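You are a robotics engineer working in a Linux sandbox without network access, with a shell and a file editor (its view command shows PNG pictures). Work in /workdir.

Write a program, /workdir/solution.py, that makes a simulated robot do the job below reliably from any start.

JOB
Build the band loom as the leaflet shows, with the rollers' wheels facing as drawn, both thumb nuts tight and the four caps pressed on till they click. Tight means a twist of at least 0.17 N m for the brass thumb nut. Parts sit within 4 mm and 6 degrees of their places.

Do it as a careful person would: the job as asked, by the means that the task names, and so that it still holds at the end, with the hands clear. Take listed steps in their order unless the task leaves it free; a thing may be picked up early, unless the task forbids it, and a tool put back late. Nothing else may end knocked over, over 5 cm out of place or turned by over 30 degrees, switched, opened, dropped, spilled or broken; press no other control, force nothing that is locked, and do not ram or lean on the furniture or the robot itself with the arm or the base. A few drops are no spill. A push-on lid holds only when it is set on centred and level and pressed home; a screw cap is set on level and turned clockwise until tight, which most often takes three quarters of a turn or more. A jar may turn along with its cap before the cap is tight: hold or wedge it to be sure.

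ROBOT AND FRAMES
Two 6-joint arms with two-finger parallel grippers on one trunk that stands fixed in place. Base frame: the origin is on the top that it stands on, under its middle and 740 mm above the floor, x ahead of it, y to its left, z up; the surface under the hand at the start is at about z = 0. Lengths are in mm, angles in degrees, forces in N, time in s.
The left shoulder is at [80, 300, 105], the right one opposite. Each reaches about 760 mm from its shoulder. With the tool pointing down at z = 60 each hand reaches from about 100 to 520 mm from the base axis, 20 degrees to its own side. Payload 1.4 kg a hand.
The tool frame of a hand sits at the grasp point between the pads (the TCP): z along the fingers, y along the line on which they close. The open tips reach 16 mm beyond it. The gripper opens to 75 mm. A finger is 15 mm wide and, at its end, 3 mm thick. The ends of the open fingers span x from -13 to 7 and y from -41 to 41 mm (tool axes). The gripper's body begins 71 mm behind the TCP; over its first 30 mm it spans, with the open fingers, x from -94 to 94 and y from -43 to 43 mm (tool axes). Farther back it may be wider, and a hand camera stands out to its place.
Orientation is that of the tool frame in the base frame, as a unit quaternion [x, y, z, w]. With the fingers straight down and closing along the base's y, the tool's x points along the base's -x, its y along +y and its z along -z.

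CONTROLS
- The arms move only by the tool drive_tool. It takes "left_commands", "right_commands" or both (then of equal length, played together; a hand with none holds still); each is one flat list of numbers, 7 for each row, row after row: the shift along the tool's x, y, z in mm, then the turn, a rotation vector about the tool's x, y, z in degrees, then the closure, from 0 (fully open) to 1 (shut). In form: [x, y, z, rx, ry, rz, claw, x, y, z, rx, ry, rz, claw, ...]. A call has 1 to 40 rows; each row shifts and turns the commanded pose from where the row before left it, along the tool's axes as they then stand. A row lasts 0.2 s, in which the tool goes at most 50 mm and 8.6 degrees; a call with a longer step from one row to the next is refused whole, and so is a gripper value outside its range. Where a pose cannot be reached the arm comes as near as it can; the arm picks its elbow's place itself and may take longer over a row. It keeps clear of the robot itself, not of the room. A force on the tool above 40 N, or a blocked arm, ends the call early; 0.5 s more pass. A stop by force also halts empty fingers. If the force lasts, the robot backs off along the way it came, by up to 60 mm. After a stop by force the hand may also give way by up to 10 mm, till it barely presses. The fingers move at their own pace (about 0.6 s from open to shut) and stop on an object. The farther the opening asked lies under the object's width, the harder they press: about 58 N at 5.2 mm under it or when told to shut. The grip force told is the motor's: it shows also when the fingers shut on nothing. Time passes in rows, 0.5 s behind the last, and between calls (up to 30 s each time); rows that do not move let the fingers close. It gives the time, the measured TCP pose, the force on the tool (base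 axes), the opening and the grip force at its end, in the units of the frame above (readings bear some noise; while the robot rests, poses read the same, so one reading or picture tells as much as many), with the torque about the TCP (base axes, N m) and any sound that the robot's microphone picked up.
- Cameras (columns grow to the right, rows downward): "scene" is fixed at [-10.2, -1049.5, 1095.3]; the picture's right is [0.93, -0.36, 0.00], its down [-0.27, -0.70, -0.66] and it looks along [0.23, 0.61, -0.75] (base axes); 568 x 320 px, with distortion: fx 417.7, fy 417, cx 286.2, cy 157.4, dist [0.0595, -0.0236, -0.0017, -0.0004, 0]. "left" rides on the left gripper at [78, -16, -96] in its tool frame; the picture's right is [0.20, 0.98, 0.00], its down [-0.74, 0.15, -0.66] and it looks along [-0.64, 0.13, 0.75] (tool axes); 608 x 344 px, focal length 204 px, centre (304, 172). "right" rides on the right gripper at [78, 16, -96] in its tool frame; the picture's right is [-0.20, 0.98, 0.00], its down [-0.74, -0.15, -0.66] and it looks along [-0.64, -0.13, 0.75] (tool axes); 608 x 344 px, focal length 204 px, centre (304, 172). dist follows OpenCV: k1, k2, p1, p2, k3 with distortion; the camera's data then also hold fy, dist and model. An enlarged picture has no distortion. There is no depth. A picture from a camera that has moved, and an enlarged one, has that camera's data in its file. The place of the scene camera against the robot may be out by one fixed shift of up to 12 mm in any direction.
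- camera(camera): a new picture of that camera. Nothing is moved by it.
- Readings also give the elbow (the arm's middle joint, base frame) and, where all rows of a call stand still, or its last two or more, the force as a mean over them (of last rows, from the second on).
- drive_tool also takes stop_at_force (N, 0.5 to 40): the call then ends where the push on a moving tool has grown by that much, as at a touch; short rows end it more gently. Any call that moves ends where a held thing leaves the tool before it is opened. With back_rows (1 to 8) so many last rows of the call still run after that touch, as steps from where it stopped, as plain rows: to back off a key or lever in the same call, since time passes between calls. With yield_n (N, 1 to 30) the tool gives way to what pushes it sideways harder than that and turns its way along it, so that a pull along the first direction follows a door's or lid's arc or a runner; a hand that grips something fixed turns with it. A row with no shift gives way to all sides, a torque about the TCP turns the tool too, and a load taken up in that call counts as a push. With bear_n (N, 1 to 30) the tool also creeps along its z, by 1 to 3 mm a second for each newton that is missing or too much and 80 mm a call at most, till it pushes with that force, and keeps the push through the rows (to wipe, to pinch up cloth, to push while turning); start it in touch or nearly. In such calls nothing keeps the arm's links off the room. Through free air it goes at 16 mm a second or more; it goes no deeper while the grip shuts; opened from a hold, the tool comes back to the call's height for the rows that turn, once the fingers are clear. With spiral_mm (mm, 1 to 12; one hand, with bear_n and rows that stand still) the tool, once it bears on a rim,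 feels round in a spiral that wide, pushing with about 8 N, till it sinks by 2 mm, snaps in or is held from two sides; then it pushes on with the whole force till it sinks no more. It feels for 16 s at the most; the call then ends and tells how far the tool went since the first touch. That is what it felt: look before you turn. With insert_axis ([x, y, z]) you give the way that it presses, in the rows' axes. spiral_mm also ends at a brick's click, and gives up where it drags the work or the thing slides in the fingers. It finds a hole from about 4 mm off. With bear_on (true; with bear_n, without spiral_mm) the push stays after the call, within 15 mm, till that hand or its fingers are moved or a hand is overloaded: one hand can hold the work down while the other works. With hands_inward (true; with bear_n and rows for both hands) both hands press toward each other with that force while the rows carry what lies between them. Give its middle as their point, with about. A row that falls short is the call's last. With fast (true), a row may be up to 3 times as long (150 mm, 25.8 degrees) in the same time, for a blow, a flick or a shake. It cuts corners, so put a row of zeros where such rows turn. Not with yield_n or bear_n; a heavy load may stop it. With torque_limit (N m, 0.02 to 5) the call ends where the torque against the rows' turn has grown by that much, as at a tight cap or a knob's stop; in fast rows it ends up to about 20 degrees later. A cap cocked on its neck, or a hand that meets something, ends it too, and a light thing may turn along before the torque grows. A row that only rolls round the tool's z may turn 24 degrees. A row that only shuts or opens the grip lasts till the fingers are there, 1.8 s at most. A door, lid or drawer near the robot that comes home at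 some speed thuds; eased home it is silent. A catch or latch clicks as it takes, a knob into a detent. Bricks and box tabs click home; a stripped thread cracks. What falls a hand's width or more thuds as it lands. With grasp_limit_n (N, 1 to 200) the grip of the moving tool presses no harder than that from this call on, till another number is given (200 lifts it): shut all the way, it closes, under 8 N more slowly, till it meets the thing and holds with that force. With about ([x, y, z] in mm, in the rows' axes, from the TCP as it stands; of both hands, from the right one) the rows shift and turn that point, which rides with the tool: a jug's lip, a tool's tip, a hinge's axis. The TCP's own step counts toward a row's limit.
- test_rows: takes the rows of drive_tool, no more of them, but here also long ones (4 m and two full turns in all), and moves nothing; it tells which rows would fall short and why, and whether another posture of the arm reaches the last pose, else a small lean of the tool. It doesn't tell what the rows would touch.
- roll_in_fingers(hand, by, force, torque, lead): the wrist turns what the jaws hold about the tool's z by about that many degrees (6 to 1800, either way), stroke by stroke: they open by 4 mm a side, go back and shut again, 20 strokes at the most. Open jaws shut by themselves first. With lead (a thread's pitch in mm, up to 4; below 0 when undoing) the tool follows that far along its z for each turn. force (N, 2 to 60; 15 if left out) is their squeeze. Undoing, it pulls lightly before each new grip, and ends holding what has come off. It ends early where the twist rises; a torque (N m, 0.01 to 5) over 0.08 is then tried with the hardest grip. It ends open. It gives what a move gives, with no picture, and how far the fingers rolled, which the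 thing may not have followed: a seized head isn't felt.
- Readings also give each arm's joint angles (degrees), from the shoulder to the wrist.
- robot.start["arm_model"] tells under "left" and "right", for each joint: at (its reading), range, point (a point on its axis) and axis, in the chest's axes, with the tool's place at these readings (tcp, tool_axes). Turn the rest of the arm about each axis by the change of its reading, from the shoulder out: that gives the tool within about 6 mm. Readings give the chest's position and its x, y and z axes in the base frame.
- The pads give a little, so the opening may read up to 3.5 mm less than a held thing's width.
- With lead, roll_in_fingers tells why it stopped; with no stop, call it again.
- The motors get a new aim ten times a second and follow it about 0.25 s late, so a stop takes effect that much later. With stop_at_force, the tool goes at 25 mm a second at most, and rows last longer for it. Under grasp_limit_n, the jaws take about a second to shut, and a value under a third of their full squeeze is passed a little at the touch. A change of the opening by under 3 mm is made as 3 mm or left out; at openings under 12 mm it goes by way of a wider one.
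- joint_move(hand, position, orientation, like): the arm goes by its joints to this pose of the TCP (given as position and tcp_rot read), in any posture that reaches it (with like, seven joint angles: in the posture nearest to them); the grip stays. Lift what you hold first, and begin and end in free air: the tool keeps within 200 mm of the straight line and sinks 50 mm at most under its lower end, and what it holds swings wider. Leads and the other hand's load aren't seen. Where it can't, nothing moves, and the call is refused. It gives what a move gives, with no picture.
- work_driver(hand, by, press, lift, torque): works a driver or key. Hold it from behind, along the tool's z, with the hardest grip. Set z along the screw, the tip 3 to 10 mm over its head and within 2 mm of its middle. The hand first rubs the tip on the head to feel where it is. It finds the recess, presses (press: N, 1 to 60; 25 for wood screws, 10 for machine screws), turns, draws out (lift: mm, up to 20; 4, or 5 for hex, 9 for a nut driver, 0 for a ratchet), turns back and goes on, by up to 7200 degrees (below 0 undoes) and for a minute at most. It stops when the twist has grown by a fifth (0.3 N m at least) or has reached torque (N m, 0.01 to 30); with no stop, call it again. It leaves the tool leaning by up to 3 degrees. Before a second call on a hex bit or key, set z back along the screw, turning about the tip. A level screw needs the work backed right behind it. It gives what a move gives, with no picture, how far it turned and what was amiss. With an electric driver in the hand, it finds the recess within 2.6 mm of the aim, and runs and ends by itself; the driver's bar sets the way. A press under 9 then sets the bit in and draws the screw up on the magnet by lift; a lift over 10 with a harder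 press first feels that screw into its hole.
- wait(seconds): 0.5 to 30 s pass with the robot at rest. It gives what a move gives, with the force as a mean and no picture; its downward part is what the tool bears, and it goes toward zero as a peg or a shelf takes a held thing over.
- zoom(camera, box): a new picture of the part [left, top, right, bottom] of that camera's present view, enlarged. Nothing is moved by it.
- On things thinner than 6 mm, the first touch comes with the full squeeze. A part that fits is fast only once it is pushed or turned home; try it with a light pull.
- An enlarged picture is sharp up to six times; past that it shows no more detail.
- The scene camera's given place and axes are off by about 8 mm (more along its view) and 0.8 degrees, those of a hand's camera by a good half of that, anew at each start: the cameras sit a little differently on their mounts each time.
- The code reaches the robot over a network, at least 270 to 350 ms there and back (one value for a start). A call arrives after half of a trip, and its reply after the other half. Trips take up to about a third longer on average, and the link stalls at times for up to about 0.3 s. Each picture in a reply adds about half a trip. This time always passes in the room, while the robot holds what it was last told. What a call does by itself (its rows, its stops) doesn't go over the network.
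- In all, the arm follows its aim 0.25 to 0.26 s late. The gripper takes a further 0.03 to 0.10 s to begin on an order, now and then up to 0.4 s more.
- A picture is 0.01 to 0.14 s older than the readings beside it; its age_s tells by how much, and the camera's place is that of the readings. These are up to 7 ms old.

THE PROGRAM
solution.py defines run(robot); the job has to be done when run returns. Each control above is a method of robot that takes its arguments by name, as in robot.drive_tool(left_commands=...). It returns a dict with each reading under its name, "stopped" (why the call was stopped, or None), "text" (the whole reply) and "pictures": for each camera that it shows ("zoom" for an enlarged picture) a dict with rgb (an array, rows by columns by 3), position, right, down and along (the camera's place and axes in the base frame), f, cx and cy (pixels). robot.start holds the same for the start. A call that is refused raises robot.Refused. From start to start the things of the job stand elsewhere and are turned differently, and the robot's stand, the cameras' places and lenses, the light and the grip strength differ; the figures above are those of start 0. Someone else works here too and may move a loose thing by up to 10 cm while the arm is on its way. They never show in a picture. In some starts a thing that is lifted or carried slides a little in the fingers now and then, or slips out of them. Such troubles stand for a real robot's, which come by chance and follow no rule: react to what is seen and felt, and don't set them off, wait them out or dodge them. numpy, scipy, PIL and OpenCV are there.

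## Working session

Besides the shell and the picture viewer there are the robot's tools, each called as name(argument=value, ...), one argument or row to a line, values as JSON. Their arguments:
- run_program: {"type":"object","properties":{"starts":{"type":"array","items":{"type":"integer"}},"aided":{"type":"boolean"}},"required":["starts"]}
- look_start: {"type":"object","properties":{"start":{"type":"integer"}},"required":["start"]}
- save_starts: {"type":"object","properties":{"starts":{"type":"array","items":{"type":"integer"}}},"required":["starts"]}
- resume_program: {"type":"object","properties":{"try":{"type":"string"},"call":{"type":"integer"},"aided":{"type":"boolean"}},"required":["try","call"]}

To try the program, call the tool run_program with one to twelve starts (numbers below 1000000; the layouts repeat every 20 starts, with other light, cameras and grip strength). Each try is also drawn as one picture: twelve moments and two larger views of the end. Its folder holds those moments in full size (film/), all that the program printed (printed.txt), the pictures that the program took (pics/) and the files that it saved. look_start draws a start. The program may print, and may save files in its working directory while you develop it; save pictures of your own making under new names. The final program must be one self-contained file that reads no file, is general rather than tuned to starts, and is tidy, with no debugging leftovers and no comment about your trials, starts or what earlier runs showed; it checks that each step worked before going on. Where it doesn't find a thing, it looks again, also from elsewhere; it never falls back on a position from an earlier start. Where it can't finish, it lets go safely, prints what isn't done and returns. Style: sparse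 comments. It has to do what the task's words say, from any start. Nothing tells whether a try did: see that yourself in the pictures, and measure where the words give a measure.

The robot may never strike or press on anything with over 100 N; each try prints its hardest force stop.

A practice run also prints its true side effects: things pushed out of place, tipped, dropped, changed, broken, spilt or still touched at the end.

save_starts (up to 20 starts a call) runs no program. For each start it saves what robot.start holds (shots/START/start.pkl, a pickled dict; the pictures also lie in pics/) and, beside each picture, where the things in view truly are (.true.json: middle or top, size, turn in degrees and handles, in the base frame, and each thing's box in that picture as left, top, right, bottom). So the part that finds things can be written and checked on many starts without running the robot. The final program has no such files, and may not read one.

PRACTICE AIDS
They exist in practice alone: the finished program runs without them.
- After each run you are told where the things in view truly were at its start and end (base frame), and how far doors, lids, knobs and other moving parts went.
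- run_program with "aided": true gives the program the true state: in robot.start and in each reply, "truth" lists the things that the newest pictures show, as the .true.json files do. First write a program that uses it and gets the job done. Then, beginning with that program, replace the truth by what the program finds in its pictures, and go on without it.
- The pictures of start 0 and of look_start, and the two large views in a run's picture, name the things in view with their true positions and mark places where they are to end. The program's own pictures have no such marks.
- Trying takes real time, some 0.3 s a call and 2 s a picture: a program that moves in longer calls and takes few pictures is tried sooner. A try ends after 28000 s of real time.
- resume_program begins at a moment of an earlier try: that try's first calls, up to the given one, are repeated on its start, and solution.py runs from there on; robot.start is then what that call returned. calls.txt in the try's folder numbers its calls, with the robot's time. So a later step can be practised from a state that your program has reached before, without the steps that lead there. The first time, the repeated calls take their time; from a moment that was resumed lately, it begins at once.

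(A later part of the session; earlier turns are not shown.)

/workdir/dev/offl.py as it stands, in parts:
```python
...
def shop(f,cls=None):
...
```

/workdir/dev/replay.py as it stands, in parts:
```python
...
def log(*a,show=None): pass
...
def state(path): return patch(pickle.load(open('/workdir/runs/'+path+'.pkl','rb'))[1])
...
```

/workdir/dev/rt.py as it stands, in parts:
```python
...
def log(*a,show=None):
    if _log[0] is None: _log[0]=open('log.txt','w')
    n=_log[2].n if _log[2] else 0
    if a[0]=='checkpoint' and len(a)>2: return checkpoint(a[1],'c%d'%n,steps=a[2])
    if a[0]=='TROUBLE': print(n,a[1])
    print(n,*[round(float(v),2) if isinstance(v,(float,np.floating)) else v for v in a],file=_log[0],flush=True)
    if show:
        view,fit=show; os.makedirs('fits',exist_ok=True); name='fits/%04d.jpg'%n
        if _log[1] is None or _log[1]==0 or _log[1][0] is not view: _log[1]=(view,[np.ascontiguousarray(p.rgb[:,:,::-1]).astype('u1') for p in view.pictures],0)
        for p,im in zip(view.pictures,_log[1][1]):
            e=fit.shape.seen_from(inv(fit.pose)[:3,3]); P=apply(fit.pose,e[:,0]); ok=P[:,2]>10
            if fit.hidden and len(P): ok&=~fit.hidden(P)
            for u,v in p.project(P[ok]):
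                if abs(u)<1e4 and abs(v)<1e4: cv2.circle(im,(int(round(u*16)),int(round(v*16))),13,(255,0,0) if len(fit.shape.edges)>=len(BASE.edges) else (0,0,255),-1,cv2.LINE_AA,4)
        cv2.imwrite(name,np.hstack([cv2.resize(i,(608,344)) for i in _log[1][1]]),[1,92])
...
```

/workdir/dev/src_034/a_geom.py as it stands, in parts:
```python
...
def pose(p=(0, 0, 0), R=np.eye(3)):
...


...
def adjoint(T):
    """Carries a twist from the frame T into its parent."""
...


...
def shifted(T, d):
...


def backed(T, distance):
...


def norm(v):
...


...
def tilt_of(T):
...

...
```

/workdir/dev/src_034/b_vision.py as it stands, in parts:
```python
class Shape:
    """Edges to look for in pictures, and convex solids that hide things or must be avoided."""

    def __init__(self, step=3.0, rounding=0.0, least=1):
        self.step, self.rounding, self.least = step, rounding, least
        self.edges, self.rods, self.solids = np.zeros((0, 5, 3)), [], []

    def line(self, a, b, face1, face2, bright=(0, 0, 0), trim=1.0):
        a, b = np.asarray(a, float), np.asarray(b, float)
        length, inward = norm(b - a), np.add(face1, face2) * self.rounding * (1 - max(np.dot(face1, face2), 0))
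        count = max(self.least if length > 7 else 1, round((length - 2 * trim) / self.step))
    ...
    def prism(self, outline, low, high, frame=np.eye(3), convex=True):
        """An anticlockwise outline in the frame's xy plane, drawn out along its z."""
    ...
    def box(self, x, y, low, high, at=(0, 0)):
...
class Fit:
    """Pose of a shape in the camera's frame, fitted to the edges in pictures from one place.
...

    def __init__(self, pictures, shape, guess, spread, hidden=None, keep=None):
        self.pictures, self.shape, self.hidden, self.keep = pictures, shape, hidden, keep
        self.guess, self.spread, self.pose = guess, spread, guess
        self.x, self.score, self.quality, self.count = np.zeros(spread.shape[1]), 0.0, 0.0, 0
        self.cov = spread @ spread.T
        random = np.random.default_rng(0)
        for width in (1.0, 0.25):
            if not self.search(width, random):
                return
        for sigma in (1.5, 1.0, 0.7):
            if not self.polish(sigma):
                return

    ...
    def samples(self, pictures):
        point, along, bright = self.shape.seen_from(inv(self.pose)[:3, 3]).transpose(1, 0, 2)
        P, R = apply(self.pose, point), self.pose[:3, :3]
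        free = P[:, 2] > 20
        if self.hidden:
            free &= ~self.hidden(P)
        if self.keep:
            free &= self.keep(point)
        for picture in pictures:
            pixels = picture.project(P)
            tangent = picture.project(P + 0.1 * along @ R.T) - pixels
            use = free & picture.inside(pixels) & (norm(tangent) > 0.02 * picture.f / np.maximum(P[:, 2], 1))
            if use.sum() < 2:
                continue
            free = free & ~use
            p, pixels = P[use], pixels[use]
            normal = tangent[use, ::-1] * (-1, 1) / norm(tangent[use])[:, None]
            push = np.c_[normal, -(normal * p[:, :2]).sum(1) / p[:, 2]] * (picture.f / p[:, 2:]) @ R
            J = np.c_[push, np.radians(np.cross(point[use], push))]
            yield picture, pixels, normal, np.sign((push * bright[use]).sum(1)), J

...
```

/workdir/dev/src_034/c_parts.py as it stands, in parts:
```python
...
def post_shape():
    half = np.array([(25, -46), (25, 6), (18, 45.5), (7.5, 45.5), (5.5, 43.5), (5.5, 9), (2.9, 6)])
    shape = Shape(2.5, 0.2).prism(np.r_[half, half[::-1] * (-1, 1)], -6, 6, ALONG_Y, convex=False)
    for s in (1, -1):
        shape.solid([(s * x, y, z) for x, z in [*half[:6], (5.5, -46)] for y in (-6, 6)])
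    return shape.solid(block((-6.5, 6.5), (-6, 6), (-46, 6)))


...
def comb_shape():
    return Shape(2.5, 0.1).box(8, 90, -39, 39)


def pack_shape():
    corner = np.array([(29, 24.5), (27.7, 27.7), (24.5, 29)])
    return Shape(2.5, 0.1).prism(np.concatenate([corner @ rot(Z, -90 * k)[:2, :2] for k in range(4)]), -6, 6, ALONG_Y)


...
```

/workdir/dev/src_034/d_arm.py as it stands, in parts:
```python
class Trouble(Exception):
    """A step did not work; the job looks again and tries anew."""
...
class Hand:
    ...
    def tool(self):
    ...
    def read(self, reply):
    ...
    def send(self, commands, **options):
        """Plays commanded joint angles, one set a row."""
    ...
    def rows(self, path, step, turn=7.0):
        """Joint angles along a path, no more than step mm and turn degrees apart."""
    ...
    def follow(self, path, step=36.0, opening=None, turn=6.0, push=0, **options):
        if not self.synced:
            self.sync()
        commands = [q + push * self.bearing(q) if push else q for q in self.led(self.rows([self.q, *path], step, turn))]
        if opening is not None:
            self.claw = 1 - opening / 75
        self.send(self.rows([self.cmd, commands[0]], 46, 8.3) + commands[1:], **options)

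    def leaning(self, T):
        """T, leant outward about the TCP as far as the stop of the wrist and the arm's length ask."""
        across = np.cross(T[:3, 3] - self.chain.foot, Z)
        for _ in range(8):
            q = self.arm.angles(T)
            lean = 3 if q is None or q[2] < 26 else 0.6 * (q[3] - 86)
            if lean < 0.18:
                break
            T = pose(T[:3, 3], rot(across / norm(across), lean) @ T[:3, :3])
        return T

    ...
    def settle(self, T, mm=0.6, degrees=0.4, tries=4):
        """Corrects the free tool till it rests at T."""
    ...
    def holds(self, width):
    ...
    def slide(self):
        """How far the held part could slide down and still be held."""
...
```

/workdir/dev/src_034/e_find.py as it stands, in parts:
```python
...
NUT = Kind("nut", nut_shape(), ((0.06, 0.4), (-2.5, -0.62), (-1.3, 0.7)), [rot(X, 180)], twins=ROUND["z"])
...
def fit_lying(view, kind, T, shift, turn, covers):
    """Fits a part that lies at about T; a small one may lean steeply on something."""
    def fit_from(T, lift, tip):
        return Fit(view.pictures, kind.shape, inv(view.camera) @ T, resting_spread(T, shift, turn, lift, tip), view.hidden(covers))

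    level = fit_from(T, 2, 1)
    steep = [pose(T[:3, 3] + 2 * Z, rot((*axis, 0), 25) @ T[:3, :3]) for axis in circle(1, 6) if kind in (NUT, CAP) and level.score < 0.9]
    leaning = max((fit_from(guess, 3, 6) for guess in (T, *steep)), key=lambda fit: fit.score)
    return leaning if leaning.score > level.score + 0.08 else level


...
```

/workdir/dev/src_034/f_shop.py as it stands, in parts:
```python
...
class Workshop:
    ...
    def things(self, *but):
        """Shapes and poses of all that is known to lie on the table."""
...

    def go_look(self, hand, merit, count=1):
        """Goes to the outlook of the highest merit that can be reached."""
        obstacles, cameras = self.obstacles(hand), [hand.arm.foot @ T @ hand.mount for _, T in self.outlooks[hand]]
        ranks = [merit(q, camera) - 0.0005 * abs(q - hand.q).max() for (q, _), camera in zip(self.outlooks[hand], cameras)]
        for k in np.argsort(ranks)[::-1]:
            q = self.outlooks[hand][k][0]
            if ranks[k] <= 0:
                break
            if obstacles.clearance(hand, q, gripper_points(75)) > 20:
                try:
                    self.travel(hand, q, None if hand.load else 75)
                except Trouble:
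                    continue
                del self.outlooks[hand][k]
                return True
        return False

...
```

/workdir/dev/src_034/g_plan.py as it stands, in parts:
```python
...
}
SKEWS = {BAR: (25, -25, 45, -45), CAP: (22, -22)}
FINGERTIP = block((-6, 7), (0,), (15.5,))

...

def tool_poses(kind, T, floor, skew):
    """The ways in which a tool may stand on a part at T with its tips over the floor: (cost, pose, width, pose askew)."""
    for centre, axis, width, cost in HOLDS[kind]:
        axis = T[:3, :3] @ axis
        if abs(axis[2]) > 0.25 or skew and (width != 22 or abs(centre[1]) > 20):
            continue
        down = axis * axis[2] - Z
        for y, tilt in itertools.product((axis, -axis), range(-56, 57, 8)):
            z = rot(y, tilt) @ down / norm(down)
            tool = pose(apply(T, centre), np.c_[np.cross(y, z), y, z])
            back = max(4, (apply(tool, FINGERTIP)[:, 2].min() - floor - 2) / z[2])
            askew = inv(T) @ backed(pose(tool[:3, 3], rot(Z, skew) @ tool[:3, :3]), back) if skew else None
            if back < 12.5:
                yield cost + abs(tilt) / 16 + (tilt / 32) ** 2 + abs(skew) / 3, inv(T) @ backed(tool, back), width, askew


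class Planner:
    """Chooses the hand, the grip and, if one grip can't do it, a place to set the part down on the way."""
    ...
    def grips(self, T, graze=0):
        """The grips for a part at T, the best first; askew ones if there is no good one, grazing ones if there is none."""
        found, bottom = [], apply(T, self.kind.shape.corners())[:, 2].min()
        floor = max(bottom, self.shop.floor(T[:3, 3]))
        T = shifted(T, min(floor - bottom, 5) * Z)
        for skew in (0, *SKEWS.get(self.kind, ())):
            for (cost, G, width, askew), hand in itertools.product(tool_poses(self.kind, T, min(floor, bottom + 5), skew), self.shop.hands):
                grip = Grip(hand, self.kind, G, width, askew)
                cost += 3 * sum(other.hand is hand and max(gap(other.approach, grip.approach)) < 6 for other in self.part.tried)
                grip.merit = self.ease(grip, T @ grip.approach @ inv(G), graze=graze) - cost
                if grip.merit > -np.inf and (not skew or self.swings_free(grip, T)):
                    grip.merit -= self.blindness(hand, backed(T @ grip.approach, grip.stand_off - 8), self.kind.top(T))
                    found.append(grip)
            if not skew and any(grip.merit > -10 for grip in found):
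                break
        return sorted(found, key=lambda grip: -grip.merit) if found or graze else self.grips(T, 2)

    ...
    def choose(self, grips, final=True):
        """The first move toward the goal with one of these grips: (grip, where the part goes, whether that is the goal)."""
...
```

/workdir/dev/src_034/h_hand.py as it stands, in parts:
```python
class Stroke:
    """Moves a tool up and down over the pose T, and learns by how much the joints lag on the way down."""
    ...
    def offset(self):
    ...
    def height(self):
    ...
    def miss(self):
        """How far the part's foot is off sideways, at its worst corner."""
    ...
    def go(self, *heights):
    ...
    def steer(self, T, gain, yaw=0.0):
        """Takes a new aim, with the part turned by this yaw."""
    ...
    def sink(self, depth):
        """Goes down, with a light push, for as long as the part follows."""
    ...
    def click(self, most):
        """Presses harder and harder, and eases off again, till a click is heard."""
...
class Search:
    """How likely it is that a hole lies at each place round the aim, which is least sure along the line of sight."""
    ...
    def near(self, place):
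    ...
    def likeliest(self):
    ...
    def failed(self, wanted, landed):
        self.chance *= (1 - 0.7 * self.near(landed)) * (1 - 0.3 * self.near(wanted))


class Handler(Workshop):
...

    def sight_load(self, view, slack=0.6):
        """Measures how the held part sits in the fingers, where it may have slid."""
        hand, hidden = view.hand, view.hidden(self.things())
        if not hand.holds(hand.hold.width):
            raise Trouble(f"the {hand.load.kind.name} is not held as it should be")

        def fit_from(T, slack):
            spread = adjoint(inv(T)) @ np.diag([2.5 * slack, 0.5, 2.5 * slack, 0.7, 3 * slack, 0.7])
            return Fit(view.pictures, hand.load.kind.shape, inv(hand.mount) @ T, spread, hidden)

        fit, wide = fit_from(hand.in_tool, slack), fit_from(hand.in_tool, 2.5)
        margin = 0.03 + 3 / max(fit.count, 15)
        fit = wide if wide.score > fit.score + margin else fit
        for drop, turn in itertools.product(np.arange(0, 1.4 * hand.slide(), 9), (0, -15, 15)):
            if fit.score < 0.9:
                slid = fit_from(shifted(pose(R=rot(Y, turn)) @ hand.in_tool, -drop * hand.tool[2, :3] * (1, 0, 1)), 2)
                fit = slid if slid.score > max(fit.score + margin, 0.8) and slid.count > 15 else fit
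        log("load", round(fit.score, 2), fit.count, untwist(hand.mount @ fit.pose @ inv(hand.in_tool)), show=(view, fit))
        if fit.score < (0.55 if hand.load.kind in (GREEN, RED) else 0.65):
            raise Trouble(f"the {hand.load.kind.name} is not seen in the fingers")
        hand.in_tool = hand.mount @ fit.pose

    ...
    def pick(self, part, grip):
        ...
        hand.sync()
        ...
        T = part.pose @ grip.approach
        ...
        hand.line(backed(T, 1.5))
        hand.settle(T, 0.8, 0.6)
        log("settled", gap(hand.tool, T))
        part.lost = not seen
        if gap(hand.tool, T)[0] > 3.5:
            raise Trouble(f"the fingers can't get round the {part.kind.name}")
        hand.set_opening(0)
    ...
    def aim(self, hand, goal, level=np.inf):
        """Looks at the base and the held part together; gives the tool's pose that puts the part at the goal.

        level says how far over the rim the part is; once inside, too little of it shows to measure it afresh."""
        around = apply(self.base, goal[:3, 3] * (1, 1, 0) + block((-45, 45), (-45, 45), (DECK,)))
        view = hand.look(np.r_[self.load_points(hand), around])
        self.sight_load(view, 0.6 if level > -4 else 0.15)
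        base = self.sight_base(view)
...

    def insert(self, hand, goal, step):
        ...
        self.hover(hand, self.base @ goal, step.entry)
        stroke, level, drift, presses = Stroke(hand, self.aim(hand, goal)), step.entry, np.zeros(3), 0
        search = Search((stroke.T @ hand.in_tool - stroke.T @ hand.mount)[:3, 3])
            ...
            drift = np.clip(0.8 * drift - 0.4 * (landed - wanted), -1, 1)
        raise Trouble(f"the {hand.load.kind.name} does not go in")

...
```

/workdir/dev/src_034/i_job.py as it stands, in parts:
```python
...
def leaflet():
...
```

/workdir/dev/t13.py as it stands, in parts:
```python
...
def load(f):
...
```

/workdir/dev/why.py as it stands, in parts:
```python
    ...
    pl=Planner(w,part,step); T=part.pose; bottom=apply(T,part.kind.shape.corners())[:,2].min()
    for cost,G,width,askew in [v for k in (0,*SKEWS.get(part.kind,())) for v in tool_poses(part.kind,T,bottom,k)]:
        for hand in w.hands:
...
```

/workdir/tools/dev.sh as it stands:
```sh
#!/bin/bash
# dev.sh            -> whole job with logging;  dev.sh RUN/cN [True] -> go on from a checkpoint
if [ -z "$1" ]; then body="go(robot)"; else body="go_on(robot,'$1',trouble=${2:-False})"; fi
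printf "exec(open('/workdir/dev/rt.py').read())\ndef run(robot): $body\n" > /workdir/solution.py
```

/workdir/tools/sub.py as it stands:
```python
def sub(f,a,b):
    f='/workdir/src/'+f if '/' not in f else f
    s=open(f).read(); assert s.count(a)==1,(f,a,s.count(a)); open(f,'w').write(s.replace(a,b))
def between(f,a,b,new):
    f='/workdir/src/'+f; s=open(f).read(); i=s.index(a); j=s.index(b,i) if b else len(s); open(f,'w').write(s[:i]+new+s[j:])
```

View /workdir/view/s.png

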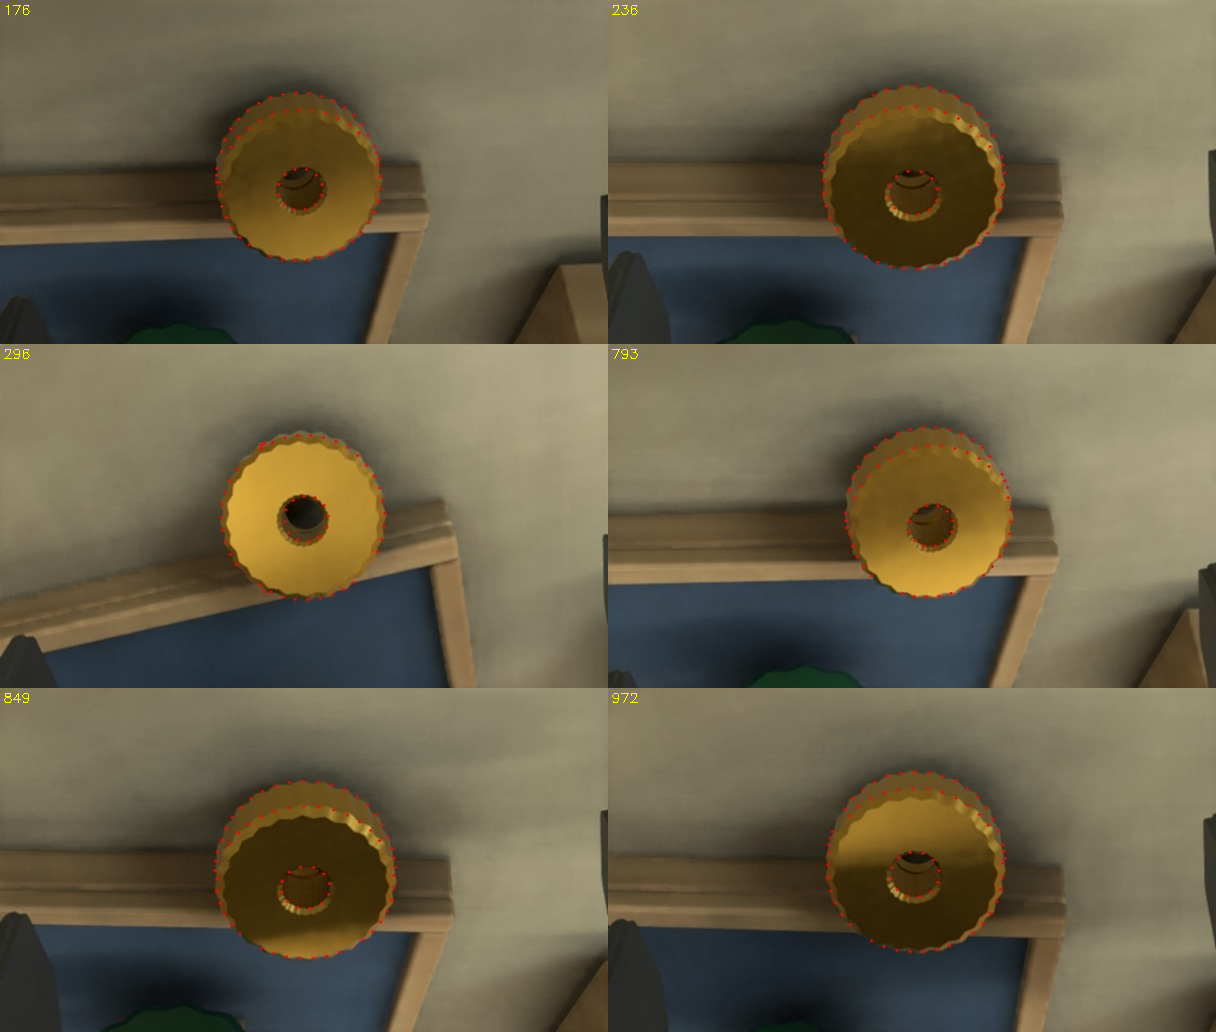

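```bash
cd /workdir && cat > /tmp/e1.py <<'EOF'
exec(open('/workdir/tools/sub.py').read())
sub('c_parts.py',"Shape(2.5, 0.2).prism(np.r_[half","Shape(2.5, 0.2, 8).prism(np.r_[half")
sub('c_parts.py',"Shape(2.5, 0.1).box(8, 90","Shape(2.5, 0.1, 8).box(8, 90")
sub('c_parts.py',"Shape(2.5, 0.1).prism(np.concatenate([corner","Shape(2.5, 0.1, 8).prism(np.concatenate([corner")
sub('b_vision.py','''    """Edges to look for in pictures, and convex solids that hide things or must be avoided."""
''','''    """Edges to look for in pictures, as points step mm apart, and convex solids that hide things or must be avoided."""
''')
sub('b_vision.py',"hidden=None, keep=None):\n        self.pictures, self.shape, self.hidden, self.keep = pictures, shape, hidden, keep","hidden=None):\n        self.pictures, self.shape, self.hidden = pictures, shape, hidden")
sub('b_vision.py',"""        if self.keep:
            free &= self.keep(point)
""","")
sub('f_shop.py',"def go_look(self, hand, merit, count=1):","def go_look(self, hand, merit):")
sub('d_arm.py',"self.send(self.rows([self.cmd, commands[0]], 46, 8.3) + commands[1:], **options)","self.send(self.rows([self.cmd, *commands], 46, 8.3), **options)")
between('h_hand.py',"    def sight_load(self","        log(\"load\"",'''    def sight_load(self, view, level=np.inf):
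        """Measures how the held part sits in the fingers, where it may have slid.

        level says how far over a rim the part is; once inside, too little of it shows to measure it afresh."""
        hand, hidden = view.hand, view.hidden(self.things())
        if not hand.holds(hand.hold.width):
            raise Trouble(f"the {hand.load.kind.name} is not held as it should be")

        def fit_from(slack, drop=0, turn=0):
            T = shifted(pose(R=rot(Y, turn)) @ hand.in_tool, -drop * hand.tool[2, :3] * (1, 0, 1))
            spread = adjoint(inv(T)) @ np.diag([2.5 * slack, 0.5, 2.5 * slack, 0.7, 3 * slack, 0.7])
            return Fit(view.pictures, hand.load.kind.shape, inv(hand.mount) @ T, spread, hidden)

        fit, wide = fit_from(0.6 if level > -4 else 0.15), fit_from(2.5)
        margin = 0.03 + 3 / max(fit.count, 15)
        fit = wide if wide.score > fit.score + margin else fit
        if level > 15 and hand.slide():
            slid = max(wide, *(fit_from(0.8, drop) for drop in (4, 8, 12)), key=lambda fit: fit.quality)
            fit = slid if slid.quality > fit.quality + 0.012 and slid.count > max(25, 0.7 * fit.count) else fit
        for drop, turn in itertools.product(np.arange(0, 1.4 * hand.slide(), 9), (0, -15, 15)):
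            if fit.score < 0.9:
                slid = fit_from(2, drop, turn)
                fit = slid if slid.score > max(fit.score + margin, 0.8) and slid.count > 15 else fit
''')
sub('h_hand.py','''        """Looks at the base and the held part together; gives the tool's pose that puts the part at the goal.

        level says how far over the rim the part is; once inside, too little of it shows to measure it afresh."""
''','''        """Looks at the base and the held part together; gives the tool's pose that puts the part at the goal."""
''')
sub('h_hand.py',"self.sight_load(view, 0.6 if level > -4 else 0.15)","self.sight_load(view, level)")
sub('h_hand.py',"""        hand.settle(T, 0.8, 0.6)
        log("settled", gap(hand.tool, T))
        part.lost = not seen
        if gap(hand.tool, T)[0] > 3.5:
""","""        there = hand.settle(T, 0.8, 0.6) or hand.settle(T, 3.5, 3)
        log("settled", gap(hand.tool, T))
        part.lost = not seen
        if not there:
""")
sub('h_hand.py',"""        self.chance *= (1 - 0.7 * self.near(landed)) * (1 - 0.3 * self.near(wanted))
""","""        passed = np.max([self.near(place) for place in np.linspace(wanted, landed, 5)], axis=0)
        self.chance *= (1 - 0.7 * self.near(landed)) * (1 - 0.3 * passed)
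""")
between('h_hand.py',"        stroke, level, drift, presses","        raise Trouble(f\"the {hand.load.kind.name} does not go in",'''        stroke, level, presses = Stroke(hand, self.aim(hand, goal)), step.entry, 0
        search, drift, landed = Search((stroke.T @ hand.in_tool - stroke.T @ hand.mount)[:3, 3]), np.zeros(3), np.zeros(3)
        for k in range(24):
            jammed = level < step.entry - 11
            wanted = 0.6 * landed + self.random.normal(size=3) * (0.4, 0.4, 0) if jammed else search.likeliest()
            stroke.T = shifted(stroke.T, wanted + drift)
            stroke.go(*level + np.array((18, 6) if level > step.entry - 3 else (8, 4)))
            T = shifted(self.aim(hand, goal, stroke.height() - step.entry), wanted + drift)
            stroke.steer(T, 0.8 if k < 2 else 0.5, self.random.normal() * (0.6 if jammed else np.clip(0.06 * (k - 3), 0, 0.4)))
            if stroke.miss() > 1.5 + norm(drift) and k % 4 < 3:
                continue
            stroke.sink(step.depth)
            if 3 < stroke.height() - step.entry < hand.slide():  # it has landed early, so it hangs lower than was seen
                hand.in_tool = shifted(hand.in_tool, (step.entry - stroke.height()) * hand.tool[2, :3] * (1, 0, 1))
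            stroke.T = self.aim(hand, goal, min(stroke.height() - step.entry, 0))
            level, landed = min(stroke.height(), step.entry), stroke.offset() * (1, 1, 0)
            log("sunk", level, wanted, landed, drift)
            if level < step.inside:
                presses += 1
                if step.kind is not CAP or stroke.click(min(21 + 3 * presses, 36)):
                    return stroke
            search.failed(wanted, landed)
            drift = np.clip(0.8 * drift - 0.4 * (landed - wanted), -1, 1)
''')
sub('i_job.py',"            for _ in range(8):\n                try:","            for _ in range(14):\n                try:")
# shallow grips
sub('g_plan.py',"""SKEWS = {BAR: (25, -25, 45, -45), CAP: (22, -22)}
""","""# For parts that lie hemmed in: how far askew the fingers may close, and how far they may stay behind the pads' middle.
MAKESHIFTS = {BAR: ((0, 11), (25, 4), (-25, 4), (45, 4), (-45, 4)), CAP: ((0, 11), (22, 4), (-22, 4)), NUT: ((0, 12),)}
""")
sub('g_plan.py',"def tool_poses(kind, T, floor, skew):","def tool_poses(kind, T, floor, skew, behind):")
sub('g_plan.py',"back = max(4, (apply","back = max(behind, (apply")
sub('g_plan.py',"""                yield cost + abs(tilt) / 16 + (tilt / 32) ** 2 + abs(skew) / 3, inv(T) @ backed(tool, back), width, askew""",
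"""                extra = abs(tilt) / 16 + (tilt / 32) ** 2 + abs(skew) / 3 + (behind - 4) / 4
                yield cost + extra, inv(T) @ backed(tool, back), width, askew""")
sub('g_plan.py',"the best first; askew ones if there is no good one","the best first; makeshift ones if there is no good one")
sub('g_plan.py',"""        for skew in (0, *SKEWS.get(self.kind, ())):
            for (cost, G, width, askew), hand in itertools.product(tool_poses(self.kind, T, min(floor, bottom + 5), skew), self.shop.hands):
""","""        for skew, behind in ((0, 4), *MAKESHIFTS.get(self.kind, ())):
            poses = tool_poses(self.kind, T, min(floor, bottom + 5), skew, behind)
            for (cost, G, width, askew), hand in itertools.product(poses, self.shop.hands):
""")
EOF
python3 /tmp/e1.py && sed -n 1,60p dev/t32.py && ls runs/034_start4/*.pkl
```

```text
"""kinematic dry run of the whole job on recorded layouts: t32.py scenes... (N = cached scene, run/cN = checkpoint); SEED env perturbs the arms"""
exec(open('/workdir/dev/replay.py').read())
class FakeRobot:
    def __init__(s,st): s.start=pickle.load(open(f'/workdir/shots/{st}/start.pkl','rb'))
def scene(a):
    if '/' in a: return state(a)
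    w=Builder(FakeRobot(int(a))); c=pickle.load(open(f'/workdir/view/scene{a}.pkl','rb')); K={k.name:k for k in STOCK}
    w.calibration=Calibration([h.arm for h in w.hands],BASES[int(a)]); w.rack,w.board=c['rack'],c['board']; w.parts=[Part(K[n],T) for n,T in c['parts']]; w.fence()
    for h in w.hands: h.q=np.array([-45,-18,98,72,90,0.])
    return w
BASES=pickle.load(open('/workdir/view/bases.pkl','rb'))
def travel(self,hand,q,opening=None):
    points=gripper_points(round(max(hand.opening,opening or 0)))
    if hand.load: c=apply(hand.in_tool,hand.load.kind.shape.corners()); points=np.r_[points,c,c-hand.slide()*hand.tool[2,:3]]
    try: p=self.obstacles(hand).route(hand,hand.q,q,points); self.s+='~'*(len(p)==5)
    except Trouble: self.s+='[NOWAY]'
    hand.q=q
Builder.travel=travel
Hand.reaches=lambda self,path: max(q[2] for q in path)<149
def dry(w,tag):
    t0=time.time(); o=[]
    w.steps=leaflet()
    def pick(part,grip): w.latest=part; o.append('early%s%s'%(tuple(part.pose[:2,3].round().astype(int).tolist()),grip.hand.name[0]))
    def set_down(hand,T): w.latest.pose=T
    w.pick,w.set_down=pick,set_down
    for step in w.steps:
        if step is w.steps[3]: w.make_room()
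        w.s=step.kind.name[:3]+':'; done=False
        for _ in range(4):
            for part in sorted([p for p in w.parts if p.kind is step.kind and p.goal is None],key=lambda p:(p is not step.part,apply(inv(w.base),p.pose[:3,3])[0])):
                pl=Planner(w,part,step); grip,T,final=pl.choose(pl.grips(part.pose))
                if grip: break
            else:
                w.s+='NONE'+str([tuple(p.pose[:2,3].round().astype(int).tolist()) for p in w.parts if p.kind is step.kind and p.goal is None]); break
            hand=grip.hand; step.part=part; w.s+='%s%d%s'%(hand.name[0].upper(),round(180-tilt_of(grip.pose)),'w' if grip.width!=HOLDS[step.kind][0][2] else '')
            try:
                w.park(w.hands[hand is w.left]); w.travel(hand,hand.angles(backed(part.pose@grip.approach,grip.stand_off)),75); w.s+="s"*grip.askew
                hand.q=hand.angles(part.pose@grip.approach); hand.load,hand.in_tool,hand.opening=part,inv(grip.pose),grip.width; hand.q=hand.angles(shifted(hand.tool,(40+hand.slide())*Z))
                w.travel(hand,hand.angles(shifted(T@grip.pose,((step.entry if final else 5)+max(25,12+hand.slide()))*Z)))
                hand.q=hand.angles(backed(T@grip.pose,grip.stand_off))
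            except Trouble as e: w.s+='[%s]'%e
            hand.load,hand.opening,part.pose=None,grip.opening,T
            if final: break
            w.s+='>'
        if step.kind is NUT: g,span,_=pl.turning_grip(w.hands); w.s+='(%s%d)'%(g.hand.name[0],span)
        part.goal=step.goal; o.append(w.s)
    print(tag,'%.0fs'%(time.time()-t0),' '.join(o),flush=True)
if __name__=='__main__':
  for a in sys.argv[1:]:
    w=scene(a)
    if os.environ.get('SEED'):
        r=np.random.default_rng([int(os.environ['SEED']),sum(map(ord,a))])
        for h in w.hands: h.arm.set(r.normal(size=30)*0.8)
    dry(w,a)
runs/034_start4/c1125.pkl
runs/034_start4/c117.pkl
runs/034_start4/c1257.pkl
runs/034_start4/c1294.pkl
runs/034_start4/c1344.pkl
runs/034_start4/c1412.pkl
runs/034_start4/c1452.pkl
runs/034_start4/c1492.pkl
runs/034_start4/c1583.pkl
runs/034_start4/c1661.pkl
runs/034_start4/c1701.pkl
runs/034_start4/c1740.pkl
runs/034_start4/c176.pkl
runs/034_start4/c1901.pkl
runs/034_start4/c1980.pkl
runs/034_start4/c242.pkl
runs/034_start4/c296.pkl
runs/034_start4/c331.pkl
runs/034_start4/c507.pkl
runs/034_start4/c516.pkl
runs/034_start4/c590.pkl
runs/034_start4/c636.pkl
runs/034_start4/c680.pkl
runs/034_start4/c78.pkl
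runs/034_start4/c793.pkl
runs/034_start4/c855.pkl
runs/034_start4/c918.pkl
runs/034_start4/log.pkl
```

```bash
cd /workdir && cat > /tmp/e2.py <<'EOF'
exec(open('/workdir/tools/sub.py').read())
sub('e_find.py','''    """Fits a part that lies at about T; a small one may lean steeply on something."""''','''    """Fits a part that lies at about T; a small one may lean steeply on something, which not every view shows."""''')
sub('e_find.py',"    return leaning if leaning.score > level.score + 0.08 else level","    margin = 0.08 if abs(T[2, :3]).max() > 0.97 else 0.22\n    return leaning if leaning.score > level.score + margin else level")
sub('/workdir/dev/why.py',"for k in (0,*SKEWS.get(part.kind,())) for v in tool_poses(part.kind,T,bottom,k)","for k in ((0,4),*MAKESHIFTS.get(part.kind,())) for v in tool_poses(part.kind,T,bottom,*k)")
EOF
python3 /tmp/e2.py; sed -i 's/len(fit.shape.edges)>=len(BASE.edges)/len(fit.shape.solids)>=len(BASE.solids) and np.ptp(fit.shape.corners()[:,0])>300/' dev/rt.py
cat > /tmp/t.py <<'EOF'
exec(open('/workdir/dev/t32.py').read().split("if __name__")[0])
for c in (176,242,331,680,793,918):
    w=state('034_start4/c%d'%c); step=leaflet()[1]
    part=[p for p in w.parts if p.kind is NUT and abs(p.pose[0,3]-229)<6][0]; part.lost=False
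    pl=Planner(w,part,step); t=time.time(); g=pl.grips(part.pose); 
    print(c,round(tilt_of(part.pose)),[(x.hand.name[0],round(x.merit,1),round(180-tilt_of(x.pose)),x.pose[:3,3].round(1).tolist()) for x in g[:3]],round(time.time()-t,1))
    r=pl.choose(g); print('   ->',r[0] and (round(r[0].merit,1),r[0].pose[:3,3].round(1)),r[2])
EOF
python3 /tmp/t.py 2>&1 | cut -c1-260
```

```text
176 29 [('r', np.float64(-6.2), 13, [0.0, -2.7, 14.3]), ('r', np.float64(-7.1), 5, [0.0, -1.0, 14.6]), ('r', np.float64(-9.4), 27, [-0.5, -2.0, 13.3])] 0.8
   -> (np.float64(-10.6), array([-1.1, -4.1, 14.6])) True
242 30 [('r', np.float64(-6.2), 13, [0.0, -2.8, 14.3]), ('r', np.float64(-9.1), 21, [0.0, -4.4, 13.8]), ('r', np.float64(-9.8), 13, [0.0, 0.7, 14.3])] 0.9
   -> (np.float64(-6.2), array([ 0. , -2.8, 14.3])) False
331 36 [('r', np.float64(-5.6), 28, [-2.8, -4.9, 13.2]), ('r', np.float64(-6.4), 36, [-5.3, -9.2, 12.3]), ('r', np.float64(-6.5), 20, [-2.1, -3.6, 13.9])] 0.6
   -> (np.float64(-5.6), array([-2.8, -4.9, 13.2])) False
680 28 [('r', np.float64(-9.1), 12, [0.0, 1.5, 12.2])] 0.4
   -> (np.float64(-9.1), array([ 0. ,  1.5, 12.2])) False
793 27 [('r', np.float64(-6.4), 10, [2.2, 0.0, 14.4]), ('r', np.float64(-9.8), 10, [-1.3, 0.0, 14.4]), ('r', np.float64(-9.9), 18, [3.8, 0.0, 14.0])] 1.2
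   -> (np.float64(-6.4), array([ 2.2,  0. , 14.4])) False
918 27 [('r', np.float64(-9.7), 19, [3.9, 0.0, 13.9]), ('r', np.float64(-9.8), 10, [5.4, -1.4, 14.4]), ('r', np.float64(-9.8), 11, [-1.2, 0.0, 14.4])] 1.2
   -> (np.float64(-9.8), array([ 5.4, -1.4, 14.4])) False
```

```bash
cd /workdir && (timeout 560 python3 dev/t32.py 0 1 4 5 7 8 9 10 > /tmp/d1.txt 2>&1 & timeout 560 python3 dev/t32.py 11 13 14 15 16 17 19 029_start3/c81 > /tmp/d2.txt 2>&1; wait); cat /tmp/d1.txt /tmp/d2.txt | grep -v "^plan\|^room" | cut -c1-300
```

```text
0 6s bar:R8 nut:R16(r200) nut:R32(r200) pos:L24 pos:L8 pos:R8 pos:R16 gre:R9 red:R9 cap:R24 cap:L16 cap:R0 cap:R24 com:R40 car:L0>R8
1 7s bar:R8 nut:R0(r200) nut:R0(r200) pos:L8 pos:L8 pos:R16 pos:R16 gre:R16 red:R8 cap:R24 cap:R8 cap:R16 cap:R15 com:R40 car:L0>R8
4 8s bar:R8 nut:R16(r200) nut:R0(r200) pos:L16 pos:L8 pos:R16 pos:R24 gre:R15 red:R9 cap:L24 cap:L24 cap:R0~ cap:R0 com:R48 car:L0>R8
5 11s bar:R24 nut:L24(l200) nut:R16(l200) pos:L0 pos:L8 pos:L32 pos:L16 gre:R0>L8 red:R7 cap:L8w cap:L0 cap:R16 cap:R15 com:L16 car:L0
7 9s bar:R0 nut:R8(r200) nut:R0(r200) pos:L8 pos:R24 pos:R16 pos:R8 gre:R9 red:R9 cap:R16 cap:R8 cap:R0 cap:R0 com:R24 car:L0>R8
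8 9s bar:R0 nut:R0(r200) nut:R0(r200) pos:L8 pos:R16 pos:R8 pos:R0 gre:R9 red:R8 cap:L16 cap:R0 cap:R8 cap:R8 com:R16 car:L8>R8
9 6s bar:R8 nut:R8(r200) nut:R0(r200) pos:L8 pos:L8 pos:R24 pos:L40 gre:R24 red:R8 cap:R24 cap:R16 cap:R1 cap:R0 com:L48 car:L16
10 7s bar:R0 nut:R24(r200) nut:R0(r200) pos:L16 pos:L8 pos:R8 pos:R8 gre:R8 red:R7 cap:R16 cap:R16 cap:R0 cap:R0 com:R24 car:L0>R8
11 7s bar:R9 nut:R8(r170) nut:R0(r200) pos:L0 pos:L8 pos:R24 pos:L40 gre:R26 red:R9 cap:R16w>L16 cap:R16 cap:R16 cap:R8 com:L48 car:L16
13 7s bar:R8 nut:L16(r190) nut:R0(r200) pos:L8 pos:L8 pos:R24 pos:R32 gre:R24 red:R8 cap:R8>L16 cap:L8 cap:R0 cap:R0 com:L48 car:L16
14 7s bar:R17 nut:R16(l200) nut:R8(l200) pos:L8 pos:L0 pos:R32 pos:L32 gre:R25 red:R8 cap:L8 cap:L0 cap:R8 cap:R8~ com:L24 car:L8
15 11s bar:R8 nut:R0(r200) nut:R0(r200) pos:L0 pos:L0 pos:R8 pos:R8 gre:R7 red:R8 cap:R8 cap:R8 cap:R8 cap:R16w com:R24 car:L16
16 8s bar:R0 nut:R0(r200) nut:R0(r200) pos:L8 pos:L8 pos:R16 pos:R16 gre:R15 red:R8 cap:R16 cap:R8 cap:R0 cap:R16 com:R40 car:L0>R8
17 7s bar:R0 nut:R0(r200) nut:R0(r200) pos:L16 pos:L8 pos:R8 pos:R16 gre:R8 red:R8 cap:R8 cap:R8 cap:R0 cap:R8 com:R32 car:L0>R8
19 8s bar:R8 nut:R0(r200) nut:R0(r200) early(514, -61)r pos:L24 pos:L8 pos:R8 pos:R16 gre:R7 red:R8 cap:R16 cap:R8 cap:R16 cap:R0 com:R32 car:L0>R8
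029_start3/c81 10s bar:R7 nut:R16(r200) nut:R0(r200) pos:L16 pos:L8 pos:R8 pos:R16 gre:R15 red:R8 cap:R16 cap:R16 cap:R8 cap:R8~ com:R32 car:L0>R8
```

```bash
cd /workdir && tools/dev.sh && cat solution.py && df -h /workdir | tail -1 && du -sh runs
```

```text
exec(open('/workdir/dev/rt.py').read())
def run(robot): go(robot)
/dev/vda        252G   13G   69G  16% /
9.2G	runs
```

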